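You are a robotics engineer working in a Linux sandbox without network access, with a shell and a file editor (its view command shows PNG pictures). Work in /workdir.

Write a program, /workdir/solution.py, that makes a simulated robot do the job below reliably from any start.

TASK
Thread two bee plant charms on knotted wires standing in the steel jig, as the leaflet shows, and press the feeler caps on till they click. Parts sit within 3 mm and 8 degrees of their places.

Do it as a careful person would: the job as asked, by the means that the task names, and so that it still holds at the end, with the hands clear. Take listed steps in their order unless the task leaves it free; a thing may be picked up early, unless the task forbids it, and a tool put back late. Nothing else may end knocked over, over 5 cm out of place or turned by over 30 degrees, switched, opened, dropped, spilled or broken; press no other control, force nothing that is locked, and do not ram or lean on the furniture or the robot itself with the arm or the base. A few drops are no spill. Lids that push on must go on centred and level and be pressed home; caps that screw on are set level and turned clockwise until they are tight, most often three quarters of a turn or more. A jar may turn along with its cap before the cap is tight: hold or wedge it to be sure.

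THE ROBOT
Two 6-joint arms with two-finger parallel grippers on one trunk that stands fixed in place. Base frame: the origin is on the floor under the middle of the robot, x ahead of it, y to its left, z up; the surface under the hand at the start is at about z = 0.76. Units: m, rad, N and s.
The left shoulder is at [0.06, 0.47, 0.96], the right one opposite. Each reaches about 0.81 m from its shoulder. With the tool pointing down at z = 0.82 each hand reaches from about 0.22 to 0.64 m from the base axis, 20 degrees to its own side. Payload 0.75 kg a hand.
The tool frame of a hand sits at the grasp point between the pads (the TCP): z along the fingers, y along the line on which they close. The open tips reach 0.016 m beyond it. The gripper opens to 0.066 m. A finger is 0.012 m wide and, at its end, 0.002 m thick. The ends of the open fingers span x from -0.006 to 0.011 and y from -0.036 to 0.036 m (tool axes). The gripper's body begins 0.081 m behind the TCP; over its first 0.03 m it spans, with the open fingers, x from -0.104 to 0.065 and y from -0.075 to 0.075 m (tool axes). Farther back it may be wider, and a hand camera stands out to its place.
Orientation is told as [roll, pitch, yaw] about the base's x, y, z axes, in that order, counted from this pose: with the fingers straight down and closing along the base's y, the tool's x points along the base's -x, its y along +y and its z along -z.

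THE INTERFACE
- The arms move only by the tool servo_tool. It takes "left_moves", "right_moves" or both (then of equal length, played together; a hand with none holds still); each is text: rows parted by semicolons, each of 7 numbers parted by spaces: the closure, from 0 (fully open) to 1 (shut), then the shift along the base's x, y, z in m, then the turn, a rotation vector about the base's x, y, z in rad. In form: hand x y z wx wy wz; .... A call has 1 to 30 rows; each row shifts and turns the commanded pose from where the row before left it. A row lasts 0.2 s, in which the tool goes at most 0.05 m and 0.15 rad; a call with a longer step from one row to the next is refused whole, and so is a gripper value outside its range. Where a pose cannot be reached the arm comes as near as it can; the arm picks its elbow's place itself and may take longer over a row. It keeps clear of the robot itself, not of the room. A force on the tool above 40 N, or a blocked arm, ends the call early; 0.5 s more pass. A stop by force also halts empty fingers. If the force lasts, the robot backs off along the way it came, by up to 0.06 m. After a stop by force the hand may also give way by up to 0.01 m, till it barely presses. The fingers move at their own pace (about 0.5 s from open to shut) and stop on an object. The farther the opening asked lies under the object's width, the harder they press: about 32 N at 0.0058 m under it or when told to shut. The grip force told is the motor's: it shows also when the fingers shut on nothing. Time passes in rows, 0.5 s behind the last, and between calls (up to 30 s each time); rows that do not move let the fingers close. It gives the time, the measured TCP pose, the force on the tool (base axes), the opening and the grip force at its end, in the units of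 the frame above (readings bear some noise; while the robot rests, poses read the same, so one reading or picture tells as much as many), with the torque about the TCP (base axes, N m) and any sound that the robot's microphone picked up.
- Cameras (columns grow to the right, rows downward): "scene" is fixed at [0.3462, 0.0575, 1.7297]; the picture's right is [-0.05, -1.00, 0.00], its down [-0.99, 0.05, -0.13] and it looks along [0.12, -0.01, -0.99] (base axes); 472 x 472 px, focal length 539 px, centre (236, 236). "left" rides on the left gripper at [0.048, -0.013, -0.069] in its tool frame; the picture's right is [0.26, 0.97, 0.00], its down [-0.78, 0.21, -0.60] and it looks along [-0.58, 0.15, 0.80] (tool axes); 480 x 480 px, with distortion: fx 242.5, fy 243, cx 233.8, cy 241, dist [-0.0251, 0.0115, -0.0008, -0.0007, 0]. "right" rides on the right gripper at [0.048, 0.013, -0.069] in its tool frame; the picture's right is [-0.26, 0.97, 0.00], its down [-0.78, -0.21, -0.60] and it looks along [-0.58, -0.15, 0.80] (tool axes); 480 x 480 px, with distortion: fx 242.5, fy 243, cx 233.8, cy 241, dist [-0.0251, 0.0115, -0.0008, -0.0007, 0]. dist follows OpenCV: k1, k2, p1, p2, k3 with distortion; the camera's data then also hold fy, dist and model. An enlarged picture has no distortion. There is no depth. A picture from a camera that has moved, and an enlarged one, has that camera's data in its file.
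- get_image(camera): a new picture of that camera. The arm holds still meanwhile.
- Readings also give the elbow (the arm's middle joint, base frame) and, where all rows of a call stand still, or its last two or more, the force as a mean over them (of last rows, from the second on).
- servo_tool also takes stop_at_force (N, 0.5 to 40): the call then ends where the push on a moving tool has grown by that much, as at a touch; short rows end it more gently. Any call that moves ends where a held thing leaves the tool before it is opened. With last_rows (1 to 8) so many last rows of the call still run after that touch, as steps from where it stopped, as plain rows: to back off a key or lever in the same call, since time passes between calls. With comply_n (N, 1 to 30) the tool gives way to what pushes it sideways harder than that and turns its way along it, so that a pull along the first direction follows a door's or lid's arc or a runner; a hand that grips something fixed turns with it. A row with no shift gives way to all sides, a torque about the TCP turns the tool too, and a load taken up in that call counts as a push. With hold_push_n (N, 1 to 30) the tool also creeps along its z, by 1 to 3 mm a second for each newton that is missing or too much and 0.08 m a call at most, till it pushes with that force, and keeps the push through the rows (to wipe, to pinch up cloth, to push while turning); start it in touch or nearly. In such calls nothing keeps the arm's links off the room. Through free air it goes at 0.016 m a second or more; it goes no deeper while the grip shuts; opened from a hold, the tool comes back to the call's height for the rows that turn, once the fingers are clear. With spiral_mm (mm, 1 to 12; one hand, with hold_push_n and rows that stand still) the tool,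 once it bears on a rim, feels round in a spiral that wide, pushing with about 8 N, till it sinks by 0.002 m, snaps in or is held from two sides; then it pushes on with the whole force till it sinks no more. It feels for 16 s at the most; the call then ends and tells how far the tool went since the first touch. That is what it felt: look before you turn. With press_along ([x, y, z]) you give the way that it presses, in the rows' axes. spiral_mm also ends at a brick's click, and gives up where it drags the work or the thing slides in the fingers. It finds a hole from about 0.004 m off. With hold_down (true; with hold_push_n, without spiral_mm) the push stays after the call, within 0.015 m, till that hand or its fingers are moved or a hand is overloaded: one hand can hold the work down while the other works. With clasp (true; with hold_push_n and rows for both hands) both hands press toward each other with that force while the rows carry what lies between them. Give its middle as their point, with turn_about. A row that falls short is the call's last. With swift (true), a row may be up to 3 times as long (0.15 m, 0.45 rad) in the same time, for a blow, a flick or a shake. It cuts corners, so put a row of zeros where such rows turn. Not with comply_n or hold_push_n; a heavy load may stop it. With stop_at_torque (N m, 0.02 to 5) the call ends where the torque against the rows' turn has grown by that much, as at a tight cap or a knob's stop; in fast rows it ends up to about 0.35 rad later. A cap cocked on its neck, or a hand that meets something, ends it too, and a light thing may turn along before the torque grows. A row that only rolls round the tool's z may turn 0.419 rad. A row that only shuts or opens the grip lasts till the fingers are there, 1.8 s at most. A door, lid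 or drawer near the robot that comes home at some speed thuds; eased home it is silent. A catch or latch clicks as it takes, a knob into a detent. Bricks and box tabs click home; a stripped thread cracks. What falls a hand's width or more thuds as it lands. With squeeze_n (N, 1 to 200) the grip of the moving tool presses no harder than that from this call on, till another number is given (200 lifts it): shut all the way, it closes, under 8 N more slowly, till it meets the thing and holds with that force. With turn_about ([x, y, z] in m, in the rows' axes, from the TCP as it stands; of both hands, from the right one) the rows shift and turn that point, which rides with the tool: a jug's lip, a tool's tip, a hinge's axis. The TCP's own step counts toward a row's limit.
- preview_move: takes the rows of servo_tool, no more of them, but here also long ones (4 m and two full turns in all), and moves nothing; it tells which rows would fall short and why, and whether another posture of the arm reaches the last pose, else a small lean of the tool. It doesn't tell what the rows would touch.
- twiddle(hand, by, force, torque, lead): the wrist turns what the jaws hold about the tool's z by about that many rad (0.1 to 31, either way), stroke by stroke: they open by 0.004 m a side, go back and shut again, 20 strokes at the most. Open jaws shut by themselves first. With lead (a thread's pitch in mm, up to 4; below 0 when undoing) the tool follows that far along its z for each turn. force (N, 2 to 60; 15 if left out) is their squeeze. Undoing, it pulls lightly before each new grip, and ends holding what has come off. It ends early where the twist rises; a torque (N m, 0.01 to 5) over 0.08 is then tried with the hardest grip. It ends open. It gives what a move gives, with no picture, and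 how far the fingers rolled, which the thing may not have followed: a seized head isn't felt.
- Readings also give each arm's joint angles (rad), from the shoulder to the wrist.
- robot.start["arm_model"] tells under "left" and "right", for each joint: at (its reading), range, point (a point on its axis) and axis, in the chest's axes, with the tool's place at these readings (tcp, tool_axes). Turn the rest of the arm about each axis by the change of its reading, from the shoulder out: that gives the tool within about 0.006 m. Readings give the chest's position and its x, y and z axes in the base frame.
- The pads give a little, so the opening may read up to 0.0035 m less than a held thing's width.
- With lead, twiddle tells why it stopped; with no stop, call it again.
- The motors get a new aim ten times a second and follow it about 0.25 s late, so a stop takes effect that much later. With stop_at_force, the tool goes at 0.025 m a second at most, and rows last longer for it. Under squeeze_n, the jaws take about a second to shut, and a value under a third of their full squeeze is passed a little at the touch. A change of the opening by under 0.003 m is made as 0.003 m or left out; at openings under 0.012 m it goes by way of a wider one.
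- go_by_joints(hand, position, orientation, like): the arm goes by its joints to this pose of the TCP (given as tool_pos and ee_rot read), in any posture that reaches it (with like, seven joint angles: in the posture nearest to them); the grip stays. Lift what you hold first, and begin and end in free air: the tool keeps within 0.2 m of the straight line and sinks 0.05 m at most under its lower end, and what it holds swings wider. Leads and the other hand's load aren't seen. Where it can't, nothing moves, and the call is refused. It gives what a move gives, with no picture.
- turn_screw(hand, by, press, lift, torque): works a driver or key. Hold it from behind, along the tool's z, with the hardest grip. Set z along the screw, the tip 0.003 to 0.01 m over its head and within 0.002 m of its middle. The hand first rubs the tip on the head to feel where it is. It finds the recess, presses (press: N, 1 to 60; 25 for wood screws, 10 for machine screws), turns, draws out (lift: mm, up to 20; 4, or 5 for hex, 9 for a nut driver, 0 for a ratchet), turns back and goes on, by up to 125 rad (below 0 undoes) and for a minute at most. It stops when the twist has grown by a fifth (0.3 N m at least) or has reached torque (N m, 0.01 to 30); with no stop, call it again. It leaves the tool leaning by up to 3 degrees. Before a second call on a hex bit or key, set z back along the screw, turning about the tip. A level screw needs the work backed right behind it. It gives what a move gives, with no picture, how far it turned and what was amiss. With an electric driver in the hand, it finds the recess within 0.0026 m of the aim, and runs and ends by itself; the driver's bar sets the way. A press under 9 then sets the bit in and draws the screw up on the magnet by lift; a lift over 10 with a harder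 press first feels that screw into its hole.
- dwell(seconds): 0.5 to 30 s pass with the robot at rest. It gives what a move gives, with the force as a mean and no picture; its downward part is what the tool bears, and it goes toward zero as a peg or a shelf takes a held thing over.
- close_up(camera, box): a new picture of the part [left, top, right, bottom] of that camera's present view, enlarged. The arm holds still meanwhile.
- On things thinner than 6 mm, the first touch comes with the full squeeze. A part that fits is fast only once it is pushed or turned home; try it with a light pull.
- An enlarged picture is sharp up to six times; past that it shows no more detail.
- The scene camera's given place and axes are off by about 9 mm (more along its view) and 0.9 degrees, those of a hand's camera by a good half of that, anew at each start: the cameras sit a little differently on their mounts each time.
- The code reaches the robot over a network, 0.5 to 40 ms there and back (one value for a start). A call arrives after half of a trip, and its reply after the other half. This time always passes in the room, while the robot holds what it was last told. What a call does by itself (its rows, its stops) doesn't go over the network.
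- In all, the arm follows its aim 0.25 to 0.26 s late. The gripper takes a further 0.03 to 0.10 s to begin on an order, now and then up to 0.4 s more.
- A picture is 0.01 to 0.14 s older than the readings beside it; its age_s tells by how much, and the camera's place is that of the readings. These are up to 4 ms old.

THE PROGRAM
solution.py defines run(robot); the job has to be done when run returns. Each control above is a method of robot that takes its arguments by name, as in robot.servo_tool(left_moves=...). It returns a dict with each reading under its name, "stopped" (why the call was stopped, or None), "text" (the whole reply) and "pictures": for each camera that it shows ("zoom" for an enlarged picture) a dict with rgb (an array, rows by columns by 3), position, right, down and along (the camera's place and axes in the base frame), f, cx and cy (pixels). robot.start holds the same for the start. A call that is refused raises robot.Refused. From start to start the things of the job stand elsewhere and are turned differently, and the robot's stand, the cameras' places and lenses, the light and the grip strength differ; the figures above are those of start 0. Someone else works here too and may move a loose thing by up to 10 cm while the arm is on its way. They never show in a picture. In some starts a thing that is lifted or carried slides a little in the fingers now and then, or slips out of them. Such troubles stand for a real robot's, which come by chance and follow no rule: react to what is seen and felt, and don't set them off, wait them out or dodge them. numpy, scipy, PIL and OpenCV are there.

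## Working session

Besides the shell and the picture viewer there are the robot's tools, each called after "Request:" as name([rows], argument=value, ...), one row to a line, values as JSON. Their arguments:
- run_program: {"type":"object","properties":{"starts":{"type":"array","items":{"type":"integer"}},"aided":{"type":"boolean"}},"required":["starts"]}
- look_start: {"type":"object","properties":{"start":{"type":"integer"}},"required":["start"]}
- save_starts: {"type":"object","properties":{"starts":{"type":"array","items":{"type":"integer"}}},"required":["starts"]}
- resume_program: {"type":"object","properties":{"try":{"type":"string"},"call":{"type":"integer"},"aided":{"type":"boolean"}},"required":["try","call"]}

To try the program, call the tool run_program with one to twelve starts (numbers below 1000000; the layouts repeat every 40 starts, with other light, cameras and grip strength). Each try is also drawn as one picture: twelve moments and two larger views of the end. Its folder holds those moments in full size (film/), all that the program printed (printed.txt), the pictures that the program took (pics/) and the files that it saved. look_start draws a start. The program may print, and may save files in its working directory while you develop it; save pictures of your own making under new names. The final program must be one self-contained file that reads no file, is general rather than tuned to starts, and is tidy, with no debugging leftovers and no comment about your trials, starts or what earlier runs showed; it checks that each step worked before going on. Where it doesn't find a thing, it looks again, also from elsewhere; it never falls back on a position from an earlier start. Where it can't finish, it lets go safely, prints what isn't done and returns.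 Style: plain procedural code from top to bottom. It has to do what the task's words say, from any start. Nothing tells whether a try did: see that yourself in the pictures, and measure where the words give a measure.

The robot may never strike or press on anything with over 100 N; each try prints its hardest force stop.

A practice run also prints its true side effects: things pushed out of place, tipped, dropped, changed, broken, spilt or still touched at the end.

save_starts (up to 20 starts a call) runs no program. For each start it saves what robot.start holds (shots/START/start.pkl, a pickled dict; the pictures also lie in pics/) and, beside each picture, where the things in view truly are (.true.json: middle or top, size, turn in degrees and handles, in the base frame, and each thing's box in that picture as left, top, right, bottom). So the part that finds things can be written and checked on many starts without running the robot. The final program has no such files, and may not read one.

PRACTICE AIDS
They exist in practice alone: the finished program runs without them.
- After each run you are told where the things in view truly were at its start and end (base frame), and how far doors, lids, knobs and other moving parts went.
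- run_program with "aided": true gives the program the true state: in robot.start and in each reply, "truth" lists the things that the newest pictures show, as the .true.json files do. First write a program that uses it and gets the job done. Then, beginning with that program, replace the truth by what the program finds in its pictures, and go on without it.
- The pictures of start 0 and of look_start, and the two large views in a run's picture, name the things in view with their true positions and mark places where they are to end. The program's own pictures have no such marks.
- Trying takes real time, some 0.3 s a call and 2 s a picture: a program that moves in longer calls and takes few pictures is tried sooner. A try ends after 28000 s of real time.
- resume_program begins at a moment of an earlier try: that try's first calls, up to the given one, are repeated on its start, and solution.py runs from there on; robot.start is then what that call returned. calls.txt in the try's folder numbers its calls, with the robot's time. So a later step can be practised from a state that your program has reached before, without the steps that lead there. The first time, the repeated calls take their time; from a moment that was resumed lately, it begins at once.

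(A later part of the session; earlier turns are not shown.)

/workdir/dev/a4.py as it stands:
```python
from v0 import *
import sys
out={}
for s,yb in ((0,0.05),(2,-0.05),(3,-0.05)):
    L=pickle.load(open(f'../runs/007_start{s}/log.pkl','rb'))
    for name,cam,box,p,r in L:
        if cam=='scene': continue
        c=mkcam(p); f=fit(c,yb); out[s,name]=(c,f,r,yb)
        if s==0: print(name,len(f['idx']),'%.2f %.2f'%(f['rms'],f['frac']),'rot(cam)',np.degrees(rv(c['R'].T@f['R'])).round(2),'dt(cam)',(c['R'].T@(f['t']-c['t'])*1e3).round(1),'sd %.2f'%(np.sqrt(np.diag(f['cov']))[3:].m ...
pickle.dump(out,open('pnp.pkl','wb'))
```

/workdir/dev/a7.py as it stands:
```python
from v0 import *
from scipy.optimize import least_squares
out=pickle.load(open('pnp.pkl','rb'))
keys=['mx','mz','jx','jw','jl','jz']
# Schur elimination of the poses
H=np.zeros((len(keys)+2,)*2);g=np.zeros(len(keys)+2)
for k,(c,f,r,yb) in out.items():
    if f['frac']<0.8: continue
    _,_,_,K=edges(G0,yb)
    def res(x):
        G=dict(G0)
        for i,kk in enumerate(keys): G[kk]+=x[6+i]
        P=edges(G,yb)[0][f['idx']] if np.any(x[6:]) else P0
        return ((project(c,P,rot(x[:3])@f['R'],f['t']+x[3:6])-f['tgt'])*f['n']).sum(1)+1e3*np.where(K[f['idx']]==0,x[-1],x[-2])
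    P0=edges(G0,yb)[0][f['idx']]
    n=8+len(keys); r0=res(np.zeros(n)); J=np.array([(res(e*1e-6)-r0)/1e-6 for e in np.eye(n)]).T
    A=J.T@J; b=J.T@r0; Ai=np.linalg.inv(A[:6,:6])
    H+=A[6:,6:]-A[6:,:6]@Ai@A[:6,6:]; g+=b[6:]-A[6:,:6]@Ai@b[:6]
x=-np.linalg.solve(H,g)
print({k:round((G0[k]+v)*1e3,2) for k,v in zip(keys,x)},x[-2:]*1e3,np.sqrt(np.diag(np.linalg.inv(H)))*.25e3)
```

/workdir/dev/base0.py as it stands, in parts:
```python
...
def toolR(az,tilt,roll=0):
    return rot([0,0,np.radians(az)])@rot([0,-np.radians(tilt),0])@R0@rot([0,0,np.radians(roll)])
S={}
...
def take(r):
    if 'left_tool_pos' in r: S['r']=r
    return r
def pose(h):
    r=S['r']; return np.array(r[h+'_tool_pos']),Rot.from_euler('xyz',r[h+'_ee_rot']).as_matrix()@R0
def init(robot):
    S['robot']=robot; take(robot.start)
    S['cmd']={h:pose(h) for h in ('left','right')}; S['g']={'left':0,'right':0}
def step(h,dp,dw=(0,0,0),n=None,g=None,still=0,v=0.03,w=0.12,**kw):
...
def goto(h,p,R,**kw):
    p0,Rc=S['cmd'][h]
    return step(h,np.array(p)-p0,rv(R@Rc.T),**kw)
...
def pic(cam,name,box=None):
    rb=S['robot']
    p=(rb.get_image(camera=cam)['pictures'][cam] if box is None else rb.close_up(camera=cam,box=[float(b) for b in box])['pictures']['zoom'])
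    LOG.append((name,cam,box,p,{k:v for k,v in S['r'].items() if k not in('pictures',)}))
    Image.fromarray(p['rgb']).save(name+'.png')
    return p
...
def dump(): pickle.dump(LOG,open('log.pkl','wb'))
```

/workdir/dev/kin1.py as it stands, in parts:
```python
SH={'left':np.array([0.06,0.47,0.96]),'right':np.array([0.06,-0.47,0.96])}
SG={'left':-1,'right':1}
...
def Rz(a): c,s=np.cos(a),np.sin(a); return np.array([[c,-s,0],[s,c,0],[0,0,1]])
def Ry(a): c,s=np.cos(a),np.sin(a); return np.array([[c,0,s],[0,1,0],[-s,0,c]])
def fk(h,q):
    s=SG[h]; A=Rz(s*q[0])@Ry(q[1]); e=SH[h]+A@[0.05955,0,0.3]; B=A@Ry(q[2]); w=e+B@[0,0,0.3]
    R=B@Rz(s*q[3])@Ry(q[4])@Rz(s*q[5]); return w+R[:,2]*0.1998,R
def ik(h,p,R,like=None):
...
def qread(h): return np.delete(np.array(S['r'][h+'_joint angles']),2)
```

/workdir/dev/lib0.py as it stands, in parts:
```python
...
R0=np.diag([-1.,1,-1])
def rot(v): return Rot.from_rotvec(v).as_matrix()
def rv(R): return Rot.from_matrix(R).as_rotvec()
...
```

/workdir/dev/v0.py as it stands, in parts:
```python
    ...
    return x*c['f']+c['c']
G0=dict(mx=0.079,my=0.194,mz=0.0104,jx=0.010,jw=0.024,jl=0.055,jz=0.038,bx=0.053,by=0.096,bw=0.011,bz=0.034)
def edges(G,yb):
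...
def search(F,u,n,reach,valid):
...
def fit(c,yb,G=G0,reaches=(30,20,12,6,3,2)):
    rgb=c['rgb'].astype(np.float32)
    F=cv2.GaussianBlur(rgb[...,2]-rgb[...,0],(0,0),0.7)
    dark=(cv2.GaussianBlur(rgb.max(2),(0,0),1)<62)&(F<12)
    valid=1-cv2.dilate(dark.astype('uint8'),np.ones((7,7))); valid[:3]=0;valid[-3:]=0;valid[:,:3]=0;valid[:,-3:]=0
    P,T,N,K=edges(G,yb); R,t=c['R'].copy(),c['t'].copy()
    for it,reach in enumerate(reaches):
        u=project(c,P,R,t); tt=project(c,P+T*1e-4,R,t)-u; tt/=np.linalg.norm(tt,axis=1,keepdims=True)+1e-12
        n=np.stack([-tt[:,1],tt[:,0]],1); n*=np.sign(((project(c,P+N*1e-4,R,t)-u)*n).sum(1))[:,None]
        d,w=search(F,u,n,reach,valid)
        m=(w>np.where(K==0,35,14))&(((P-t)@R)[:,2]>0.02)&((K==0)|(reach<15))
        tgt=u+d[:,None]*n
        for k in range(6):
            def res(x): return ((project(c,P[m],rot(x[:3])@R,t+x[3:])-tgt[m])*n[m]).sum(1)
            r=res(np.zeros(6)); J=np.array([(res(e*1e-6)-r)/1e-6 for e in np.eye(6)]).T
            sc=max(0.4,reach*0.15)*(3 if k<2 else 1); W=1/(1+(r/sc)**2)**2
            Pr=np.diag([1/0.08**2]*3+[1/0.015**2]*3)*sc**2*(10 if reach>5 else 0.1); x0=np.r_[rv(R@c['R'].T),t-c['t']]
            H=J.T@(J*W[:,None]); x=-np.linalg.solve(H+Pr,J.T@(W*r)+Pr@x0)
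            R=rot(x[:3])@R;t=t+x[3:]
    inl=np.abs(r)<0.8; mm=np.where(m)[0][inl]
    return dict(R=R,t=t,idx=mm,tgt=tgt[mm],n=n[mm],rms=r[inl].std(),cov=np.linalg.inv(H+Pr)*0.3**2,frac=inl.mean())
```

```bash
cd /workdir/dev; python3 - <<'E'
s=open('v0.py').read()
s=s.replace("bx=0.053,by=0.096","bx=0.054,by=0.095").replace("mz=0.0104","mz=0.0101")
s=s.replace("        tgt=u+d[:,None]*n\n","        if reach<=3:\n            d2,w2=search(F2,u,n,reach,valid); m&=(w2>10)&(abs(d2-d)<1.2); d=d2\n        tgt=u+d[:,None]*n\n")
s=s.replace("    dark=","    F2=cv2.GaussianBlur(-rgb[...,0],(0,0),0.5)\n    dark=")
open('v0.py','w').write(s)
E
python3 a4.py >/dev/null; sed -i "s/keys=\['mx','mz',/keys=['mx',/" a7.py; python3 a7.py
cat > a9.py <<'E'
from v0 import *
from scipy.optimize import least_squares
out=pickle.load(open('pnp.pkl','rb'))
def toolpose(r,h): return np.array(r[h+'_tool_pos']),Rot.from_euler('xyz',r[h+'_ee_rot']).as_matrix()@R0
def frames(h,q):
    s=SG[h]; R1=Rz(s*q[0]); A=R1@Ry(q[1]); e=SH[h]+A@[0.05955,0,0.3]; B=A@Ry(q[2]); w=e+B@[0,0,0.3]
    C=B@Rz(s*q[3]); Dd=C@Ry(q[4]); R=Dd@Rz(s*q[5]); return [(SH[h],np.eye(3)),(SH[h],R1),(e,A),(w,B),(w,C),(w,Dd),(w+R[:,2]*0.1998,R)]
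for s in (0,2,3):
  for h in ('left','right'):
    D=[v for k,v in out.items() if k[0]==s and k[1].startswith(h) and v[1]['frac']>0.8]
    Ms=[]
    for c,f,r,yb in D:
        p,R=toolpose(r,h); Ms.append(np.r_[R.T@(c['t']-p),rv(R.T@c['R'])])
    Ms=np.array(Ms); tc=np.median(Ms[:,:3],0); Rc=rot(np.median(Ms[:,3:],0))
    QR=np.array([np.delete(np.array(r[h+'_joint angles']),2) for c,f,r,yb in D])
    Q=np.array([ik(h,c['t']-c['R']@Rc.T@tc,c['R']@Rc.T,qr) for (c,f,r,yb),qr in zip(D,QR)])
    Wt=[np.linalg.cholesky(np.linalg.inv(f['cov']+np.diag([1e-3**2]*3+[3e-4**2]*3))).T for c,f,r,yb in D]
    print(s,h)
    for model,n in (('off',0),('sep',6),('links',9),('base',6),('affine',12)):
        def res(x,raw=False):
            o=[]
            for (c,f,r,yb),q,W in zip(D,Q,Wt):
                p,R=fk(h,q+x[:6]); y=x[12:]
                if model=='sep': p=fk(h,q+y)[0]
                if model=='links':
                    F=frames(h,q+x[:6]); p=p+y[:3]+F[2][1]@y[3:6]+F[3][1]@y[6:9]
                if model=='base': p=rot(y[:3])@(p-SH[h])+SH[h]+y[3:]; R=rot(y[:3])@R
                if model=='affine': p=p+y[:9].reshape(3,3)@(p-[.45,0,.95])+y[9:]
                t=p+R@(tc+x[6:9]); Rr=R@Rc@rot(x[9:12])
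                e=np.r_[rv(f['R']@Rr.T),f['t']-t]
                o.append(e if raw else W@e)
            return np.array(o) if raw else np.r_[np.concatenate(o),x[12:]/0.05,x[6:9]/0.005,x[9:12]/0.01]
        o=least_squares(res,np.zeros(12+n),loss='soft_l1'); e=res(o.x,True)
        print('  %6s'%model,'%5.0f'%o.cost,np.degrees(e[:,:3].std(0)).round(2),(e[:,3:].std(0)*1e3).round(2),' '.join('%.0f'%v for v in o.x*1e3))
E
python3 a9.py
```

```text
{'mx': np.float64(79.16), 'jx': np.float64(9.99), 'jw': np.float64(24.14), 'jl': np.float64(55.12), 'jz': np.float64(38.44)} [0.0127 0.2947] [0.0131 0.0134 0.0126 0.014  0.0175 0.0102 0.014 ]
0 left
     off   222 [0.17 0.26 0.09] [1.46 0.91 1.38] 19 4 -1 -52 1 -51 6 -3 -0 -7 14 8
     sep   160 [0.13 0.21 0.1 ] [1.27 0.86 1.11] 12 143 -136 -55 0 -56 7 -2 1 -9 10 7 15 4 -2 -38 1 0
   links   175 [0.13 0.22 0.09] [0.93 0.7  1.37] 12 -1 8 -54 0 -56 7 -2 -2 -8 10 7 1 -3 -4 0 -1 1 -2 -1 -1
    base   112 [0.12 0.23 0.09] [0.84 0.77 0.89] 15 3 5 -48 1 -53 8 -2 -1 -8 8 5 6 -8 0 1 -3 -0
  affine   122 [0.13 0.21 0.1 ] [0.83 0.72 0.85] 10 -1 8 -55 -0 -58 8 -2 -1 -9 9 6 1 10 -23 -4 -3 -3 8 10 -6 -2 -6 -1
0 right
     off   121 [0.21 0.23 0.11] [0.84 1.03 1.07] 7 -0 -0 -14 -10 -42 1 -4 4 -14 -8 -4
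     sep   113 [0.21 0.22 0.12] [0.85 1.12 1.07] 5 55 -55 -15 -11 -43 1 -4 4 -14 -6 -3 6 -1 -1 -10 -10 0
   links   110 [0.2  0.22 0.11] [0.93 0.98 1.02] 3 -2 2 -14 -10 -45 0 -5 3 -14 -7 -3 -1 3 -1 -0 -0 -0 -1 -0 -0
    base   107 [0.21 0.23 0.11] [0.86 1.06 1.  ] 4 -2 0 -13 -10 -44 1 -5 4 -13 -6 -3 -2 -1 0 -1 2 0
  affine   104 [0.2  0.22 0.11] [0.88 0.98 0.98] 3 -2 2 -14 -10 -45 1 -5 4 -13 -6 -3 -0 -2 -3 -3 -4 2 2 -4 2 -2 2 -1
2 left
     off   160 [0.16 0.24 0.11] [1.36 1.31 0.98] 2 9 -15 -18 34 -4 -1 -1 2 -6 -3 -2
     sep   147 [0.15 0.23 0.11] [1.2  1.18 0.98] 5 188 -193 -18 34 -1 0 -1 4 -8 -2 -1 1 4 -11 -18 26 0
   links   110 [0.14 0.23 0.1 ] [0.93 0.84 0.69] 5 -1 -4 -18 35 -1 1 -2 -0 -8 -2 -1 4 -2 -5 0 0 1 -1 0 -0
    base   107 [0.13 0.23 0.11] [0.96 0.84 0.7 ] 4 -5 -6 -19 36 -2 1 -2 0 -10 -3 -1 4 5 -0 5 -3 -2
  affine   108 [0.14 0.23 0.1 ] [0.83 0.91 0.71] 5 -4 -1 -19 35 -1 1 -2 0 -8 -2 -1 1 3 -10 6 1 -1 -3 3 1 5 -2 -3
2 right
     off   312 [0.14 0.26 0.08] [1.59 1.44 1.79] 13 16 -14 -47 27 -83 -2 1 -11 -1 -7 -5
     sep   191 [0.12 0.18 0.1 ] [1.01 1.3  1.27] 8 -257 266 -50 24 -85 -0 2 -7 -3 -4 -3 6 5 -8 -27 17 0
   links   165 [0.12 0.19 0.09] [0.88 0.85 1.54] 12 2 7 -47 24 -83 1 3 -10 -3 -6 -5 8 2 2 -0 1 -1 -0 1 -0
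    base    85 [0.14 0.18 0.07] [0.83 0.82 0.6 ] 15 5 6 -42 25 -79 1 2 -10 -2 -3 -3 -5 -10 -0 7 2 1
  affine    99 [0.12 0.19 0.09] [0.94 0.66 0.74] 8 -4 12 -49 24 -86 1 2 -10 -3 -4 -3 -3 -15 -12 6 -2 17 4 -14 -1 3 6 -2
3 left
     off   141 [0.15 0.2  0.11] [0.7  1.07 0.87] 11 -2 -1 -22 -11 80 3 -6 -0 1 3 3
     sep   114 [0.14 0.19 0.09] [0.72 0.84 0.7 ] 8 -124 118 -22 -11 77 1 -5 -2 3 3 3 12 4 -6 -24 -3 0
   links    94 [0.14 0.19 0.09] [0.78 0.79 0.78] 7 -3 -5 -22 -10 75 1 -5 -1 3 3 3 -3 -2 -4 -0 0 -0 -1 0 -1
    base    85 [0.12 0.19 0.09] [0.73 0.84 0.7 ] 6 -6 -6 -23 -9 74 2 -5 -1 1 3 3 3 6 0 -4 -1 -2
  affine    89 [0.14 0.2  0.09] [0.71 0.83 0.7 ] 8 -4 -3 -22 -11 76 1 -5 -1 3 3 3 -1 1 -4 6 -3 3 -6 1 -0 -3 -0 -3
3 right
     off   166 [0.23 0.21 0.08] [0.89 1.19 0.99] -13 2 -7 23 22 -84 -0 -4 1 -6 -1 -0
     sep   126 [0.16 0.18 0.08] [0.86 1.2  0.72] -3 -145 140 24 21 -75 0 -3 3 -8 -5 -3 -14 -4 -2 23 15 0
   links   111 [0.18 0.18 0.08] [0.77 0.88 0.62] -4 -5 1 23 21 -76 0 -3 1 -8 -4 -2 5 -1 -0 -0 -1 -0 0 -1 -0
    base    94 [0.15 0.18 0.08] [0.69 0.91 0.48] -6 -6 0 21 21 -78 1 -3 2 -9 -5 -3 2 4 -0 5 -2 -0
  affine    95 [0.16 0.18 0.08] [0.68 0.89 0.51] -1 -5 0 24 21 -74 0 -3 1 -8 -5 -3 0 6 3 -9 -1 -4 -2 3 2 7 -4 -0
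```

```bash
cd /workdir; cat > dev/e5.py <<'E'
def run(robot):
    init(robot)
    h='left'
    D=[]
    goto(h,[0.47,0.13,0.93],toolR(-42,30))
    goto(h,[0.485,0.11,0.86],toolR(-42,30),still=3)
    p=pic(h,'full')
    def rec(tag):
        p=pic(h,'z',[190,60,270,140]); D.append((tag,S['cmd'][h],pose(h),qread(h),S['r']['clock'],S['r'][h+'_force'],p))
    tang=np.array([np.sin(np.radians(42)),np.cos(np.radians(42)),0])
    rec('0')
    for i in range(28): step(h,tang*0.00025); rec('t+')
    for i in range(24): step(h,-tang*0.00025); rec('t-')
    step(h,[0,0,0.012]); step(h,[0,0,-0.012]); rec('z')
    for i in range(20): step(h,[0,0,-0.00025]); rec('z-')
    pickle.dump(D,open('D.pkl','wb'))
E
cat dev/base0.py dev/kin1.py dev/e5.py > solution.py
```

```text
(no output)
```

Request:
run_program(starts=[0])

```text
start 0: the program ran to its end; ended at 69 s after 151 calls; force stops 0; side effects: none; picture: runs/008_start0/film.png
truly, at the start (base frame, m): knotted twin wire middle [0.548, 0.146, 0.832], turned -90.0 degrees; tail bead middle [0.445, 0.155, 0.78], turned -90.0 degrees; striped body bead middle [0.553, -0.17, 0.771], turned -106.0 degrees; collar bead middle [0.445, 0.205, 0.779], turned -90.0 degrees; eyelet with wings middle [0.421, -0.001, 0.778], turned -169.0 degrees; eyed head bead middle [0.355, 0.081, 0.766], turned -43.0 degrees; knotted twin wire middle [0.548, -0.046, 0.832], turned -90.0 degrees; tail bead middle [0.445, -0.055, 0.78], turned -90.0 degrees; striped body bead middle [0.493, 0.274, 0.771], turned 19.0 degrees; collar bead middle [0.445, -0.105, 0.779], turned -90.0 degrees; eyelet with wings middle [0.59, 0.099, 0.766], turned -70.0 degrees; eyed head bead middle [0.367, 0.092, 0.766], turned 104.0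 degrees; feeler cap middle [0.349, 0.015, 0.764], turned 159.0 degrees; feeler cap middle [0.372, -0.019, 0.764], turned -105.0 degrees; threading jig middle [0.505, 0.05, 0.784], turned -90.0 degrees; pin board middle [0.495, 0.05, 0.777], turned -90.0 degrees
truly, at the end (base frame, m): knotted twin wire middle [0.548, 0.146, 0.832], turned -90.0 degrees; tail bead middle [0.445, 0.155, 0.78], turned -90.0 degrees; striped body bead middle [0.553, -0.17, 0.771], turned -106.0 degrees; eyelet with wings middle [0.421, -0.001, 0.778], turned -169.0 degrees; eyed head bead middle [0.355, 0.081, 0.766], turned -43.0 degrees; knotted twin wire middle [0.548, -0.046, 0.832], turned -90.0 degrees; tail bead middle [0.445, -0.055, 0.78], turned -90.0 degrees; striped body bead middle [0.493, 0.274, 0.771], turned 19.0 degrees; collar bead middle [0.445, -0.105, 0.779], turned -90.0 degrees; eyelet with wings middle [0.59, 0.099, 0.766], turned -70.0 degrees; eyed head bead middle [0.367, 0.092, 0.766], turned 104.0 degrees; feeler cap middle [0.349, 0.015, 0.764], turned 159.0 degrees; feeler cap middle [0.372, -0.019, 0.764], turned -105.0 degrees; threading jig middle [0.505, 0.05, 0.784], turned -90.0 degrees; pin board middle [0.495, 0.05, 0.777], turned -90.0 degrees; pair of wings middle [0.636, 0.324, 0.765], turned -87.0 degrees
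```

```bash
cd /workdir/dev; cat > a10.py <<'E'
from v0 import *
import sys
D=pickle.load(open(sys.argv[1]+'/D.pkl','rb'))
def g(p): return cv2.GaussianBlur(p['rgb'].astype(np.float32).mean(2),(0,0),1.5)
tang=np.array([np.sin(np.radians(42)),np.cos(np.radians(42)),0]); B=np.array([tang,np.cross(tang,[0,0,1]),[0,0,1]])
acc=np.zeros(2); prev=None
for tag,(pc,Rc),(p,R),q,t,F,im in D:
    a=g(im)
    if prev is not None:
        sh,_=cv2.phaseCorrelate(prev,a,cv2.createHanningWindow(a.shape[::-1],cv2.CV_32F)); acc+=sh
    prev=a
    print(tag,' '.join('%5.2f'%v for v in B@(pc-D[0][1][0])*1e3),'|',' '.join('%5.1f'%v for v in B@(p-D[0][2][0])*1e3),'|',' '.join('%5.1f'%v for v in B@(im['position']-D[0][6]['position'])*1e3),'| img mm',' '.join('%5.2f'%v for v in acc/1440*100),'|',' '.join('%3.0f'%v for v in (q-D[0][3])/0.001534))
E
python3 a10.py ../runs/008_start0
```

```text
0  0.00  0.00  0.00 |   0.0   0.0   0.0 |   0.0   0.0   0.0 | img mm  0.00  0.00 |   0   0   0   0   0   0
t+  0.25  0.00  0.00 |  -0.0   0.3   0.1 |   0.1   0.2  -0.1 | img mm  0.02 -0.02 |   0   0   0   0   0   0
t+  0.50  0.00  0.00 |  -0.2   0.5  -0.5 |  -0.2   0.4  -0.6 | img mm  0.23  0.18 |   0   1  -1   1   0   0
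t+  0.75  0.00  0.00 |  -0.4   1.4   0.0 |  -0.1   1.2  -0.5 | img mm  0.36 -0.70 |   0   1  -1   1  -2   0
t+  1.00  0.00  0.00 |  -0.3   1.5   0.0 |  -0.2   1.3  -0.5 | img mm  0.40 -0.91 |   0   3  -1   1  -2   0
t+  1.25  0.00  0.00 |  -0.5   1.5  -0.1 |  -0.1   1.3  -0.6 | img mm  0.54 -0.91 |   0   3  -1   2  -2  -2
t+  1.50  0.00  0.00 |  -0.4   1.6  -0.1 |  -0.1   1.3  -0.6 | img mm  0.54 -0.91 |   0   3  -1   3  -2  -2
t+  1.75  0.00  0.00 |  -0.4   1.6  -0.1 |  -0.1   1.3  -0.7 | img mm  0.54 -0.91 |   0   3  -1   3  -2  -2
t+  2.00  0.00  0.00 |  -0.4   1.6  -0.2 |  -0.1   1.4  -0.7 | img mm  0.54 -0.91 |   0   3  -1   3  -2  -2
t+  2.25  0.00  0.00 |  -0.4   1.7  -0.2 |  -0.1   1.4  -0.8 | img mm  0.54 -0.91 |   0   3  -3   3  -2  -2
t+  2.50  0.00  0.00 |   0.1   1.6  -0.3 |   0.4   1.5  -0.7 | img mm  0.13 -0.96 |  -1   3  -3   5  -2  -6
t+  2.75  0.00  0.00 |   0.7   1.5  -0.4 |   0.8   1.5  -0.7 | img mm -0.01 -1.01 |  -3   3  -3   5  -2  -7
t+  3.00  0.00  0.00 |   1.1   1.5  -0.4 |   1.2   1.5  -1.0 | img mm -0.29 -1.06 |  -3   3  -3   7  -2  -8
t+  3.25  0.00  0.00 |   1.2   1.6  -0.4 |   1.3   1.6  -1.0 | img mm -0.51 -1.12 |  -3   4  -3   7  -2  -8
t+  3.50  0.00  0.00 |   1.3   1.7  -0.5 |   1.3   1.6  -1.0 | img mm -0.51 -1.13 |  -3   4  -3   7  -2  -8
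t+  3.75  0.00  0.00 |   1.2   1.8  -0.5 |   1.4   1.7  -1.0 | img mm -0.51 -1.14 |  -4   4  -3   7  -2  -8
t+  4.00  0.00  0.00 |   1.5   1.9  -0.5 |   1.7   1.7  -1.1 | img mm -0.80 -1.19 |  -4   4  -3   7  -2 -10
t+  4.25  0.00  0.00 |   1.9   1.8  -0.5 |   2.3   1.8  -1.0 | img mm -1.08 -1.25 |  -4   4  -4   8  -2 -10
t+  4.50  0.00  0.00 |   1.9   2.1  -0.4 |   2.4   1.9  -1.0 | img mm -1.09 -1.27 |  -4   4  -4   8  -2 -10
t+  4.75  0.00  0.00 |   2.2   2.1  -0.5 |   2.7   2.0  -1.0 | img mm -1.16 -1.28 |  -5   4  -4   8  -2 -11
t+  5.00  0.00  0.00 |   3.7   2.0  -0.6 |   4.1   1.9  -1.1 | img mm -2.05 -1.42 |  -7   4  -4  10  -2 -15
t+  5.25  0.00  0.00 |   3.7   2.0  -0.6 |   4.1   1.9  -1.1 | img mm -2.42 -1.42 |  -7   4  -4  10  -2 -15
t+  5.50  0.00  0.00 |   3.8   2.0  -0.7 |   4.1   1.9  -1.2 | img mm -2.42 -1.42 |  -7   4  -4  10  -2 -15
t+  5.75  0.00  0.00 |   4.2   2.0  -0.8 |   4.6   1.9  -1.2 | img mm -2.63 -1.43 |  -7   5  -4  10  -2 -16
t+  6.00  0.00  0.00 |   4.2   2.0  -0.8 |   4.7   1.9  -1.3 | img mm -2.77 -1.48 |  -7   5  -4  10  -2 -16
t+  6.25  0.00  0.00 |   4.3   2.1  -0.8 |   4.7   2.1  -1.3 | img mm -2.78 -1.52 |  -7   5  -4  10  -2 -16
t+  6.50  0.00  0.00 |   4.3   2.3  -0.9 |   4.7   2.1  -1.3 | img mm -2.78 -1.53 |  -7   5  -4  10  -2 -16
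t+  6.75  0.00  0.00 |   4.7   2.4  -0.9 |   5.1   2.2  -1.4 | img mm -3.14 -1.59 |  -8   5  -5  11  -2 -17
t+  7.00  0.00  0.00 |   4.8   2.4  -1.0 |   5.1   2.2  -1.5 | img mm -3.15 -1.61 |  -8   5  -5  11  -2 -17
t-  6.75  0.00  0.00 |   4.8   2.5  -1.0 |   5.0   2.3  -1.5 | img mm -3.16 -1.62 |  -8   5  -5  11  -2 -17
t-  6.50  0.00  0.00 |   4.8   2.5  -1.0 |   5.0   2.3  -1.5 | img mm -3.21 -1.61 |  -8   5  -5  11  -2 -17
t-  6.25  0.00  0.00 |   4.8   2.5  -1.1 |   5.2   2.3  -1.6 | img mm -3.21 -1.56 |  -8   5  -5  11  -2 -17
t-  6.00  0.00  0.00 |   4.8   2.5  -1.2 |   5.2   2.3  -1.7 | img mm -3.25 -1.50 |  -8   5  -5  11  -2 -17
t-  5.75  0.00  0.00 |   4.9   2.5  -1.3 |   5.2   2.3  -1.7 | img mm -3.31 -1.45 |  -8   6  -5  11  -2 -17
t-  5.50  0.00  0.00 |   4.9   2.5  -1.3 |   5.2   2.3  -1.8 | img mm -3.32 -1.44 |  -8   6  -5  11  -2 -17
t-  5.25  0.00  0.00 |   5.1   2.4  -1.2 |   5.2   2.3  -1.8 | img mm -3.32 -1.44 |  -8   6  -5  11  -2 -17
t-  5.00  0.00  0.00 |   5.0   2.3  -1.2 |   5.2   2.3  -1.9 | img mm -3.32 -1.39 |  -8   6  -5  11  -2 -17
t-  4.75  0.00  0.00 |   5.0   2.3  -1.3 |   5.3   2.3  -1.9 | img mm -3.32 -1.33 |  -8   6  -5  11  -2 -17
t-  4.50  0.00  0.00 |   5.3   2.3  -1.4 |   5.2   2.2  -1.8 | img mm -3.37 -1.28 |  -8   6  -5  10  -2 -15
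t-  4.25  0.00  0.00 |   5.2   2.2  -1.5 |   5.2   2.2  -1.9 | img mm -3.42 -1.20 |  -8   6  -5  10  -2 -15
t-  4.00  0.00  0.00 |   5.1   2.1  -1.6 |   5.1   2.1  -1.9 | img mm -3.41 -1.13 |  -8   6  -5  10  -2 -15
t-  3.75  0.00  0.00 |   5.1   2.1  -1.6 |   5.1   2.1  -2.0 | img mm -3.41 -1.07 |  -8   6  -5  10  -2 -15
t-  3.50  0.00  0.00 |   5.1   2.0  -1.7 |   5.1   2.0  -2.1 | img mm -3.40 -1.01 |  -8   6  -5  10  -2 -15
t-  3.25  0.00  0.00 |   5.0   2.2  -1.7 |   5.1   2.0  -2.1 | img mm -3.40 -0.95 |  -8   6  -4  10  -3 -15
t-  3.00  0.00  0.00 |   4.3   2.2  -1.8 |   4.4   1.9  -2.2 | img mm -2.84 -0.81 |  -7   6  -4   9  -3 -12
t-  2.75  0.00  0.00 |   4.3   2.2  -1.8 |   4.4   1.9  -2.2 | img mm -2.83 -0.81 |  -7   6  -4   9  -3 -12
t-  2.50  0.00  0.00 |   4.1   2.1  -2.1 |   4.4   1.9  -2.2 | img mm -2.83 -0.80 |  -7   6  -4   9  -2 -12
t-  2.25  0.00  0.00 |   3.3   2.2  -1.9 |   3.5   2.0  -2.3 | img mm -2.21 -0.72 |  -6   6  -4   8  -3 -10
t-  2.00  0.00  0.00 |   2.5   2.0  -2.0 |   2.7   2.1  -2.4 | img mm -1.65 -0.66 |  -5   6  -4   7  -3  -8
t-  1.75  0.00  0.00 |   2.5   2.0  -2.1 |   2.7   2.1  -2.5 | img mm -1.58 -0.60 |  -5   6  -4   7  -3  -8
t-  1.50  0.00  0.00 |   2.4   2.0  -2.1 |   2.7   2.1  -2.5 | img mm -1.57 -0.55 |  -5   6  -4   7  -3  -8
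t-  1.25  0.00  0.00 |   1.7   2.1  -2.0 |   1.9   2.2  -2.7 | img mm -1.22 -0.49 |  -4   6  -4   5  -3  -6
t-  1.00  0.00  0.00 |   1.7   2.1  -2.1 |   1.9   2.2  -2.7 | img mm -0.93 -0.42 |  -4   6  -4   5  -3  -6
z  1.00  0.00  0.00 |   1.1   2.3  -1.8 |   1.1   2.4  -2.4 | img mm -0.52 -0.29 |  -3   6  -5   3  -3  -2
z-  1.00  0.00 -0.25 |   1.0   2.3  -1.9 |   1.0   2.3  -2.5 | img mm -0.44 -0.78 |  -3   6  -4   3  -5  -2
z-  1.00  0.00 -0.50 |   1.0   2.2  -2.0 |   1.1   2.3  -2.6 | img mm -0.40 -0.70 |  -3   6  -4   3  -5  -2
z-  1.00  0.00 -0.75 |   0.9   2.2  -2.1 |   1.0   2.3  -2.6 | img mm -0.40 -0.69 |  -3   6  -4   3  -5  -2
z-  1.00  0.00 -1.00 |   0.9   2.2  -2.1 |   1.0   2.3  -2.7 | img mm -0.39 -0.70 |  -3   6  -4   3  -5  -2
z-  1.00  0.00 -1.25 |   0.9   2.2  -2.1 |   1.0   2.3  -2.7 | img mm -0.39 -0.70 |  -3   6  -4   3  -5  -2
z-  1.00  0.00 -1.50 |   0.9   2.2  -2.2 |   1.0   2.3  -2.8 | img mm -0.38 -0.69 |  -3   7  -4   3  -5  -2
z-  1.00  0.00 -1.75 |   0.9   2.2  -2.3 |   1.0   2.3  -2.8 | img mm -0.38 -0.69 |  -3   7  -4   3  -5  -2
z-  1.00  0.00 -2.00 |   0.9   2.3  -2.3 |   0.9   2.4  -2.9 | img mm -0.37 -0.67 |  -3   7  -4   3  -5  -2
z-  1.00  0.00 -2.25 |   0.9   2.3  -2.3 |   0.9   2.4  -2.9 | img mm -0.37 -0.67 |  -3   7  -4   3  -5  -2
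z-  1.00  0.00 -2.50 |   0.7   2.4  -2.6 |   0.8   2.4  -3.1 | img mm -0.36 -0.66 |  -3   7  -4   3  -5  -2
z-  1.00  0.00 -2.75 |   0.6   2.7  -2.6 |   0.8   2.5  -3.2 | img mm -0.24 -0.86 |  -3   7  -4   5  -6  -5
z-  1.00  0.00 -3.00 |   0.6   2.6  -2.7 |   0.7   2.4  -3.3 | img mm -0.24 -0.79 |  -3   7  -4   5  -6  -5
z-  1.00  0.00 -3.25 |   0.6   2.6  -2.8 |   0.7   2.4  -3.4 | img mm -0.24 -0.73 |  -3   7  -4   5  -6  -5
z-  1.00  0.00 -3.50 |   0.6   2.5  -2.9 |   0.8   2.4  -3.4 | img mm -0.25 -0.67 |  -3   7  -4   5  -6  -5
z-  1.00  0.00 -3.75 |   0.6   2.6  -3.0 |   0.7   2.4  -3.5 | img mm -0.24 -0.66 |  -3   7  -4   5  -6  -5
z-  1.00  0.00 -4.00 |   0.6   2.6  -3.1 |   0.7   2.4  -3.6 | img mm -0.24 -0.65 |  -3   7  -4   5  -6  -5
z-  1.00  0.00 -4.25 |   0.5   2.4  -3.3 |   0.6   2.2  -3.5 | img mm -0.25 -0.58 |  -3   7  -4   5  -6  -5
z-  1.00  0.00 -4.50 |   0.5   2.2  -3.4 |   0.6   2.2  -3.6 | img mm -0.25 -0.52 |  -3   7  -4   5  -6  -5
z-  1.00  0.00 -4.75 |   0.5   2.4  -3.4 |   0.7   2.2  -3.7 | img mm -0.24 -0.52 |  -3   8  -4   5  -7  -5
z-  1.00  0.00 -5.00 |   0.5   2.6  -3.3 |   0.9   2.8  -3.8 | img mm -0.19 -0.87 |  -3   8  -4   5  -8  -5
```

```bash
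cd /workdir/dev; cat >> kin1.py <<'E'
def jac(h,q):
    p,R=fk(h,q); J=np.zeros((6,6))
    for j in range(6):
        d=np.zeros(6); d[j]=1e-6; p2,R2=fk(h,q+d); J[:3,j]=(p2-p)/1e-6; J[3:,j]=rv(R2@R.T)/1e-6
    return J
E
cat base0.py kin1.py > lib0.py; cat > a11.py <<'E'
from lib0 import *
for run in ('006_start0','006_start3'):
    D=pickle.load(open(f'../runs/{run}/D.pkl','rb'))
    E=[];Ta=[]
    for tag,qc,qr,(p,R),t,F,T in D:
        E.append(qc-qr); Ta.append(-jac('left',qr).T@np.r_[F,T])
    E=np.array(E)*1e3;Ta=np.array(Ta)
    for j in range(6):
        k,b=np.polyfit(E[:,j],Ta[:,j],1); print(j,'kp %.0f off %.1f res %.3f sdE %.1f corr %.2f'%(k*1e3,-b/k,np.std(Ta[:,j]-k*E[:,j]-b),E[:,j].std(),np.corrcoef(E[:,j],Ta[:,j])[0,1]))
    if run=='006_start0':
        for e,t in list(zip(E,Ta))[:36]: print(' '.join('%6.1f'%v for v in e),'|',' '.join('%6.2f'%v for v in t))
E
python3 a11.py
```

```text
0 kp 6 off 11.6 res 0.280 sdE 3.2 corr 0.07
1 kp 12 off 12.9 res 0.311 sdE 13.0 corr 0.45
2 kp 106 off -12.4 res 0.427 sdE 7.7 corr 0.89
3 kp 3 off -29.1 res 0.072 sdE 5.2 corr 0.21
4 kp -87 off -1.1 res 0.388 sdE 4.5 corr -0.71
5 kp 0 off 213.9 res 0.030 sdE 5.3 corr 0.00
   5.9   12.0  -11.8  -33.0   -1.2   32.9 |  -0.14   0.76   0.21  -0.00  -0.06   0.02
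   8.9   11.0  -14.8  -30.0    1.8   31.9 |  -0.39   0.46   0.28  -0.12   0.04  -0.03
  11.9    9.0  -15.8  -31.0   -3.2   34.9 |  -0.37  -0.46  -1.14  -0.03  -0.56   0.01
   7.9   10.0  -18.8  -28.0   -0.2   30.9 |  -0.05  -0.04  -0.83  -0.01  -0.53  -0.02
  10.9   10.0  -21.8  -33.0    2.8   33.9 |  -0.07  -0.53  -1.33   0.08  -0.68   0.03
   9.9    9.0  -24.8  -30.0    5.8   35.9 |  -0.33  -0.20  -1.13  -0.06  -0.70  -0.02
  11.9   10.0  -24.8  -33.0    6.8   36.9 |  -0.08  -0.02  -1.15   0.06  -0.65   0.04
   7.9   10.0  -21.8  -26.0    0.8   29.9 |   0.06  -0.45  -1.33   0.03  -0.64  -0.02
  10.9    9.0  -19.8  -28.0    2.8   30.9 |  -0.06   0.09  -0.90   0.02  -0.54   0.01
   7.9   12.0  -22.8  -25.0    5.8   28.9 |   0.31   0.24  -0.87   0.11  -0.59   0.01
   9.9   12.0  -25.8  -29.0    8.8   31.9 |   0.22   0.59  -0.68   0.12  -0.56   0.04
   6.9    8.0  -19.8  -24.0    2.8   25.9 |   0.42  -0.50  -1.14   0.09  -0.51  -0.03
   9.9    9.0  -22.8  -28.0    3.8   28.9 |   0.05  -0.10  -0.86   0.09  -0.46   0.03
   6.9    6.0  -16.8  -31.0    0.8   27.9 |   0.01  -0.55  -1.32   0.04  -0.64   0.01
   3.9    3.0  -13.8  -21.0   -0.2   18.9 |   0.41   0.33   0.05   0.00  -0.09  -0.08
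   0.9   -2.0  -10.8  -24.0   -3.2   17.9 |  -0.59   0.12  -0.53  -0.07  -0.38   0.04
   3.9   -5.0   -9.8  -28.0    2.8   25.9 |  -0.24   0.19   0.83  -0.06   0.41   0.00
   3.9   -8.0   -7.8  -26.0   -0.2   25.9 |  -0.37   0.20   0.88  -0.14   0.44  -0.02
   5.9   -9.0   -6.8  -29.0   -3.2   27.9 |  -0.41  -0.11   0.87  -0.10   0.53   0.01
   4.9  -12.0   -7.8  -32.0   -3.2   30.9 |  -0.36  -0.29   0.77  -0.07   0.46   0.03
   3.9  -15.0   -7.8  -32.0   -2.2   28.9 |   0.14  -0.23   1.10  -0.05   0.71  -0.05
   5.9  -18.0   -6.8  -35.0   -5.2   30.9 |   0.18  -0.40   0.94  -0.06   0.67  -0.06
   4.9  -19.0   -3.8  -34.0   -8.2   27.9 |   0.33  -0.35   1.09  -0.00   0.75  -0.06
   3.9  -19.0   -7.8  -28.0   -1.2   28.9 |  -0.31  -0.16   1.36  -0.17   0.82  -0.05
   5.9  -22.0   -4.8  -31.0   -4.2   28.9 |   0.32  -0.22   1.16   0.08   0.74  -0.01
   4.9  -19.0   -1.8  -31.0   -9.2   27.9 |  -0.13  -0.56   0.61  -0.05   0.57  -0.01
   2.9  -22.0    1.2  -32.0  -12.2   26.9 |   0.38  -0.39   0.97   0.04   0.67  -0.03
   1.9  -18.0   -4.8  -26.0   -4.2   25.9 |  -0.03  -0.35   1.09  -0.02   0.71  -0.01
   3.9  -20.0   -2.8  -28.0   -7.2   25.9 |  -0.28  -0.27   0.98  -0.06   0.65   0.01
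   2.9  -21.0    0.2  -29.0  -10.2   24.9 |   0.30  -0.14   1.05   0.02   0.66  -0.01
   6.9  -20.0   -0.8  -35.0  -13.2   33.9 |  -0.17  -0.86   0.49   0.00   0.47   0.02
   7.9  -18.0   -6.8  -40.0   -6.2   39.9 |  -0.39  -0.40   0.79  -0.15   0.63  -0.05
   9.9  -21.0   -3.8  -43.0   -9.2   43.9 |  -0.30  -0.36   0.66  -0.09   0.48  -0.00
   6.9  -19.0   -5.8  -37.0   -5.2   40.9 |   0.21  -0.53   1.01  -0.00   0.69  -0.02
   4.9  -20.0   -2.8  -40.0   -8.2   39.9 |  -0.18  -0.46   1.03  -0.04   0.74   0.01
   5.9  -16.0   -6.8  -36.0   -4.2   39.9 |  -0.20  -0.15   1.33  -0.08   0.80  -0.00
0 kp 8 off -1.2 res 0.258 sdE 2.3 corr 0.07
1 kp 9 off 18.3 res 0.320 sdE 12.4 corr 0.32
2 kp 137 off -2.1 res 0.427 sdE 6.1 corr 0.89
3 kp 1 off -50.1 res 0.069 sdE 4.2 corr 0.04
4 kp -97 off -8.3 res 0.397 sdE 3.9 corr -0.70
5 kp 2 off 28.2 res 0.025 sdE 5.4 corr 0.32
```

```bash
cd /workdir; cat > dev/e6.py <<'E'
def gbj(h,p,R,like):
    l=list(map(float,np.insert(like,2,0)))
    r=take(S['robot'].go_by_joints(hand=h,position=[float(x) for x in p],orientation=[float(x) for x in Rot.from_matrix(R@R0).as_euler('xyz')],like=l))
    S['cmd'][h]=(np.array(p,float),R); return r
def run(robot):
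    init(robot)
    rng=np.random.default_rng(2)
    D=[]
    for h in ('left','right'):
        s=1 if h=='left' else -1
        o='right' if h=='left' else 'left'
        goto(o,[0.3,-0.33*s,1.05],toolR(0,0))
        for k,(p,az,tl) in enumerate((([0.47,0.13,0.96],-42,30),([0.52,0.03,0.97],-45,42),([0.35,0.25,0.96],-20,10),([0.5,0.05,0.97],-90,40))):
            p=np.array(p)*[1,s,1]; R=toolR(az*s,tl); q0=ik(h,p,R,qread(h))
            t0=S['r']['clock']; r=gbj(h,p,R,q0)
            if k==0: print(r['clock']-t0,r['text'][:600])
            D.append((h,k,'gbj',q0,qread(h),pose(h),S['r']['clock']))
            d=np.zeros(6)
            for i in range(36):
                d=np.clip(d+rng.choice([-1,1],6)*rng.uniform(0.002,0.05,6)*[.6,1,.8,.6,.6,.6],-0.04,0.04)
                goto(h,*fk(h,q0+d),still=2); D.append((h,k,'r',q0+d,qread(h),pose(h),S['r']['clock']))
    pickle.dump(D,open('D.pkl','wb'))
E
cat dev/base0.py dev/kin1.py dev/e6.py > solution.py
```

```text
(no output)
```

Request:
run_program(starts=[0,5])

```text
start 0: the program ran to its end; ended at 344 s after 298 calls; force stops 0; side effects: none; picture: runs/009_start0/film.png
truly, at the start (base frame, m): knotted twin wire middle [0.548, 0.146, 0.832], turned -90.0 degrees; tail bead middle [0.445, 0.155, 0.78], turned -90.0 degrees; striped body bead middle [0.553, -0.17, 0.771], turned -106.0 degrees; collar bead middle [0.445, 0.205, 0.779], turned -90.0 degrees; eyelet with wings middle [0.421, -0.001, 0.778], turned -169.0 degrees; eyed head bead middle [0.355, 0.081, 0.766], turned -43.0 degrees; knotted twin wire middle [0.548, -0.046, 0.832], turned -90.0 degrees; tail bead middle [0.445, -0.055, 0.78], turned -90.0 degrees; striped body bead middle [0.493, 0.274, 0.771],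 turned 19.0 degrees; collar bead middle [0.445, -0.105, 0.779], turned -90.0 degrees; eyelet with wings middle [0.59, 0.099, 0.766], turned -70.0 degrees; eyed head bead middle [0.367, 0.092, 0.766], turned 104.0 degrees; feeler cap middle [0.349, 0.015, 0.764], turned 159.0 degrees; feeler cap middle [0.372, -0.019, 0.764], turned -105.0 degrees; threading jig middle [0.505, 0.05, 0.784], turned -90.0 degrees; pin board middle [0.495, 0.05, 0.777], turned -90.0 degrees
truly, at the end (base frame, m): knotted twin wire middle [0.548, 0.146, 0.832], turned -90.0 degrees; tail bead middle [0.445, 0.155, 0.78], turned -90.0 degrees; striped body bead middle [0.553, -0.17, 0.771], turned -106.0 degrees; collar bead middle [0.445, 0.205, 0.779], turned -90.0 degrees; eyelet with wings middle [0.421, -0.001, 0.778], turned -169.0 degrees; eyed head bead middle [0.355, 0.081, 0.766], turned -43.0 degrees; knotted twin wire middle [0.548, -0.046, 0.832], turned -90.0 degrees; tail bead middle [0.445, -0.055, 0.78], turned -90.0 degrees; striped body bead middle [0.493, 0.274, 0.771], turned 19.0 degrees; collar bead middle [0.445, -0.105, 0.779], turned -90.0 degrees; eyelet with wings middle [0.59, 0.099, 0.766], turned -70.0 degrees; eyed head bead middle [0.367, 0.092, 0.766], turned 104.0 degrees; feeler cap middle [0.349, 0.015, 0.764], turned 159.0 degrees; feeler cap middle [0.372, -0.019, 0.764], turned -105.0 degrees; threading jig middle [0.505, 0.05, 0.784], turned -90.0 degrees; pin board middle [0.495, 0.05, 0.777], turned -90.0 degrees
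truly, parts that move: vise jaw slides from 0 (shut) to 30 (open) mm: 10 at the start, 10 to 10 on the way, 10 at the end; vise crank turns from 0 (shut) to 2690 (open) degrees: 900 at the start, 900 to 900 on the way, 900 at the end
2.0 clock: 3.9
left_tool_pos: [0.4679, 0.1308, 0.956]
left_ee_rot: [-0.004, -0.515, -0.729]
left_force: [0.2, -0.3, 1.5]
left_torque: [0.07, 0.05, 0.0]
left_opening: 0.066
left_finger_force: 0.1
left_joint angles: [0.684, 0.312, 0.0, 1.59, 0.038, 0.728, -0.068]
left_elbow: [0.1749, 0.3759, 1.2269]
right_tool_pos: [0.301, -0.3276, 1.0516]
right_ee_rot: [0.005, 0.002, 0.002]
right_force: [2.7, 1.2, 1.0]
right_torque: [0.04, -0.1, -0.03]
right_opening: 0.066
right_finger_force: 0.0
right_joint angles: [0.531, -0.262, 0.0, 1.878, 0.005, 1.524, 0.527]
right_elbow: [0.0431, -0.4799, 1.2651]
chest positi
1.5999999999999943 clock: 176.6
left_tool_pos: [0.3001, 0.3287, 1.0452]
left_ee_rot: [0.009, 0.017, -0.005]
left_force: [1.9, -2.4, -0.5]
left_torque: [-0.07, -0.06, -0.01]
left_opening: 0.066
left_finger_force: 0.0
left_joint angles: [0.531, -0.25, 0.0, 1.888, 0.002, 1.524, 0.525]
left_elbow: [0.046, 0.4779, 1.2652]
right_tool_pos: [0.4665, -0.1345, 0.9505]
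right_ee_rot: [0.003, -0.498, 0.724]
right_force: [-2.8, -2.6, 0.0]
right_torque: [-0.04, 0.09, 0.01]
right_opening: 0.066
right_finger_force: 0.1
right_joint angles: [0.681, 0.314, 0.0, 1.599, 0.038, 0.731, -0.068]
right_elbow: [0.1761, -0.3759, 1.2269]
che

start 5: the program ran to its end; ended at 344 s after 298 calls; force stops 0; side effects: none; picture: runs/009_start5/film.png
truly, at the start (base frame, m): knotted twin wire middle [0.548, 0.046, 0.832], turned -90.0 degrees; tail bead middle [0.445, 0.055, 0.78], turned -90.0 degrees; striped body bead middle [0.475, -0.173, 0.781], turned -168.0 degrees; collar bead middle [0.445, 0.105, 0.779], turned -90.0 degrees; eyelet with wings middle [0.563, -0.022, 0.779], turned -70.0 degrees; eyed head bead middle [0.403, 0.186, 0.766], turned 58.0 degrees; knotted twin wire middle [0.548, -0.146, 0.832], turned -90.0 degrees; tail bead middle [0.445, -0.155, 0.78], turned -90.0 degrees; striped body bead middle [0.571, 0.074, 0.781], turned 80.0 degrees; collar bead middle [0.445, -0.205, 0.779], turned -90.0 degrees; eyelet with wings middle [0.439, -0.266, 0.769], turned -171.0 degrees; eyed head bead middle [0.521, -0.214, 0.776], turned 139.0 degrees; feeler cap middle [0.526, 0.162, 0.764], turned -134.0 degrees; feeler cap middle [0.346, -0.025, 0.764], turned -171.0 degrees; threading jig middle [0.505, -0.05, 0.784], turned -90.0 degrees; pin board middle [0.495, -0.05, 0.777], turned -90.0 degrees
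truly, at the end (base frame, m): knotted twin wire middle [0.548, 0.046, 0.832], turned -90.0 degrees; tail bead middle [0.445, 0.055, 0.78], turned -90.0 degrees; striped body bead middle [0.475, -0.173, 0.781], turned -168.0 degrees; collar bead middle [0.445, 0.105, 0.779], turned -90.0 degrees; eyelet with wings middle [0.563, -0.022, 0.779], turned -70.0 degrees; eyed head bead middle [0.403, 0.186, 0.766], turned 58.0 degrees; knotted twin wire middle [0.548, -0.146, 0.832], turned -90.0 degrees; tail bead middle [0.445, -0.155, 0.78], turned -90.0 degrees; striped body bead middle [0.571, 0.074, 0.781], turned 80.0 degrees; collar bead middle [0.445, -0.205, 0.779], turned -90.0 degrees; eyelet with wings middle [0.439, -0.266, 0.769], turned -171.0 degrees; eyed head bead middle [0.521, -0.214, 0.776], turned 139.0 degrees; feeler cap middle [0.526, 0.162, 0.764], turned -134.0 degrees; feeler cap middle [0.346, -0.025, 0.764], turned -171.0 degrees; threading jig middle [0.505, -0.05, 0.784], turned -90.0 degrees; pin board middle [0.495, -0.05, 0.777], turned -90.0 degrees
truly, parts that move: vise jaw slides from 0 (shut) to 30 (open) mm: 10 at the start, 10 to 10 on the way, 10 at the end; vise crank turns from 0 (shut) to 2690 (open) degrees: 900 at the start, 900 to 900 on the way, 900 at the end
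1.8000000000000003 clock: 3.7
left_tool_pos: [0.4686, 0.1308, 0.957]
left_ee_rot: [0.002, -0.511, -0.73]
left_force: [0.3, 0.1, 1.8]
left_torque: [0.08, 0.08, -0.02]
left_opening: 0.0659
left_finger_force: 0.1
left_joint angles: [0.686, 0.314, 0.0, 1.583, 0.03, 0.737, -0.061]
left_elbow: [0.175, 0.3761, 1.2272]
right_tool_pos: [0.3023, -0.3268, 1.0532]
right_ee_rot: [0.003, -0.005, 0.002]
right_force: [2.3, 2.5, 0.9]
right_torque: [0.04, -0.16, -0.04]
right_opening: 0.0659
right_finger_force: 0.1
right_joint angles: [0.532, -0.26, 0.0, 1.873, 0.002, 1.524, 0.531]
right_elbow: [0.0431, -0.4802, 1.2651]
chest posi
1.5999999999999943 clock: 176.7
left_tool_pos: [0.3007, 0.3298, 1.0439]
left_ee_rot: [0.011, 0.015, -0.003]
left_force: [1.2, -1.4, 0.7]
left_torque: [-0.1, -0.08, 0.02]
left_opening: 0.0659
left_finger_force: 0.0
left_joint angles: [0.527, -0.251, 0.0, 1.894, 0.0, 1.518, 0.524]
left_elbow: [0.0459, 0.4778, 1.2648]
right_tool_pos: [0.4658, -0.1346, 0.9502]
right_ee_rot: [0.002, -0.492, 0.731]
right_force: [-3.0, -2.6, -0.9]
right_torque: [-0.08, 0.11, 0.02]
right_opening: 0.0659
right_finger_force: 0.0
right_joint angles: [0.681, 0.316, 0.0, 1.597, 0.038, 0.74, -0.073]
right_elbow: [0.176, -0.3759, 1.2271]
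chest
```

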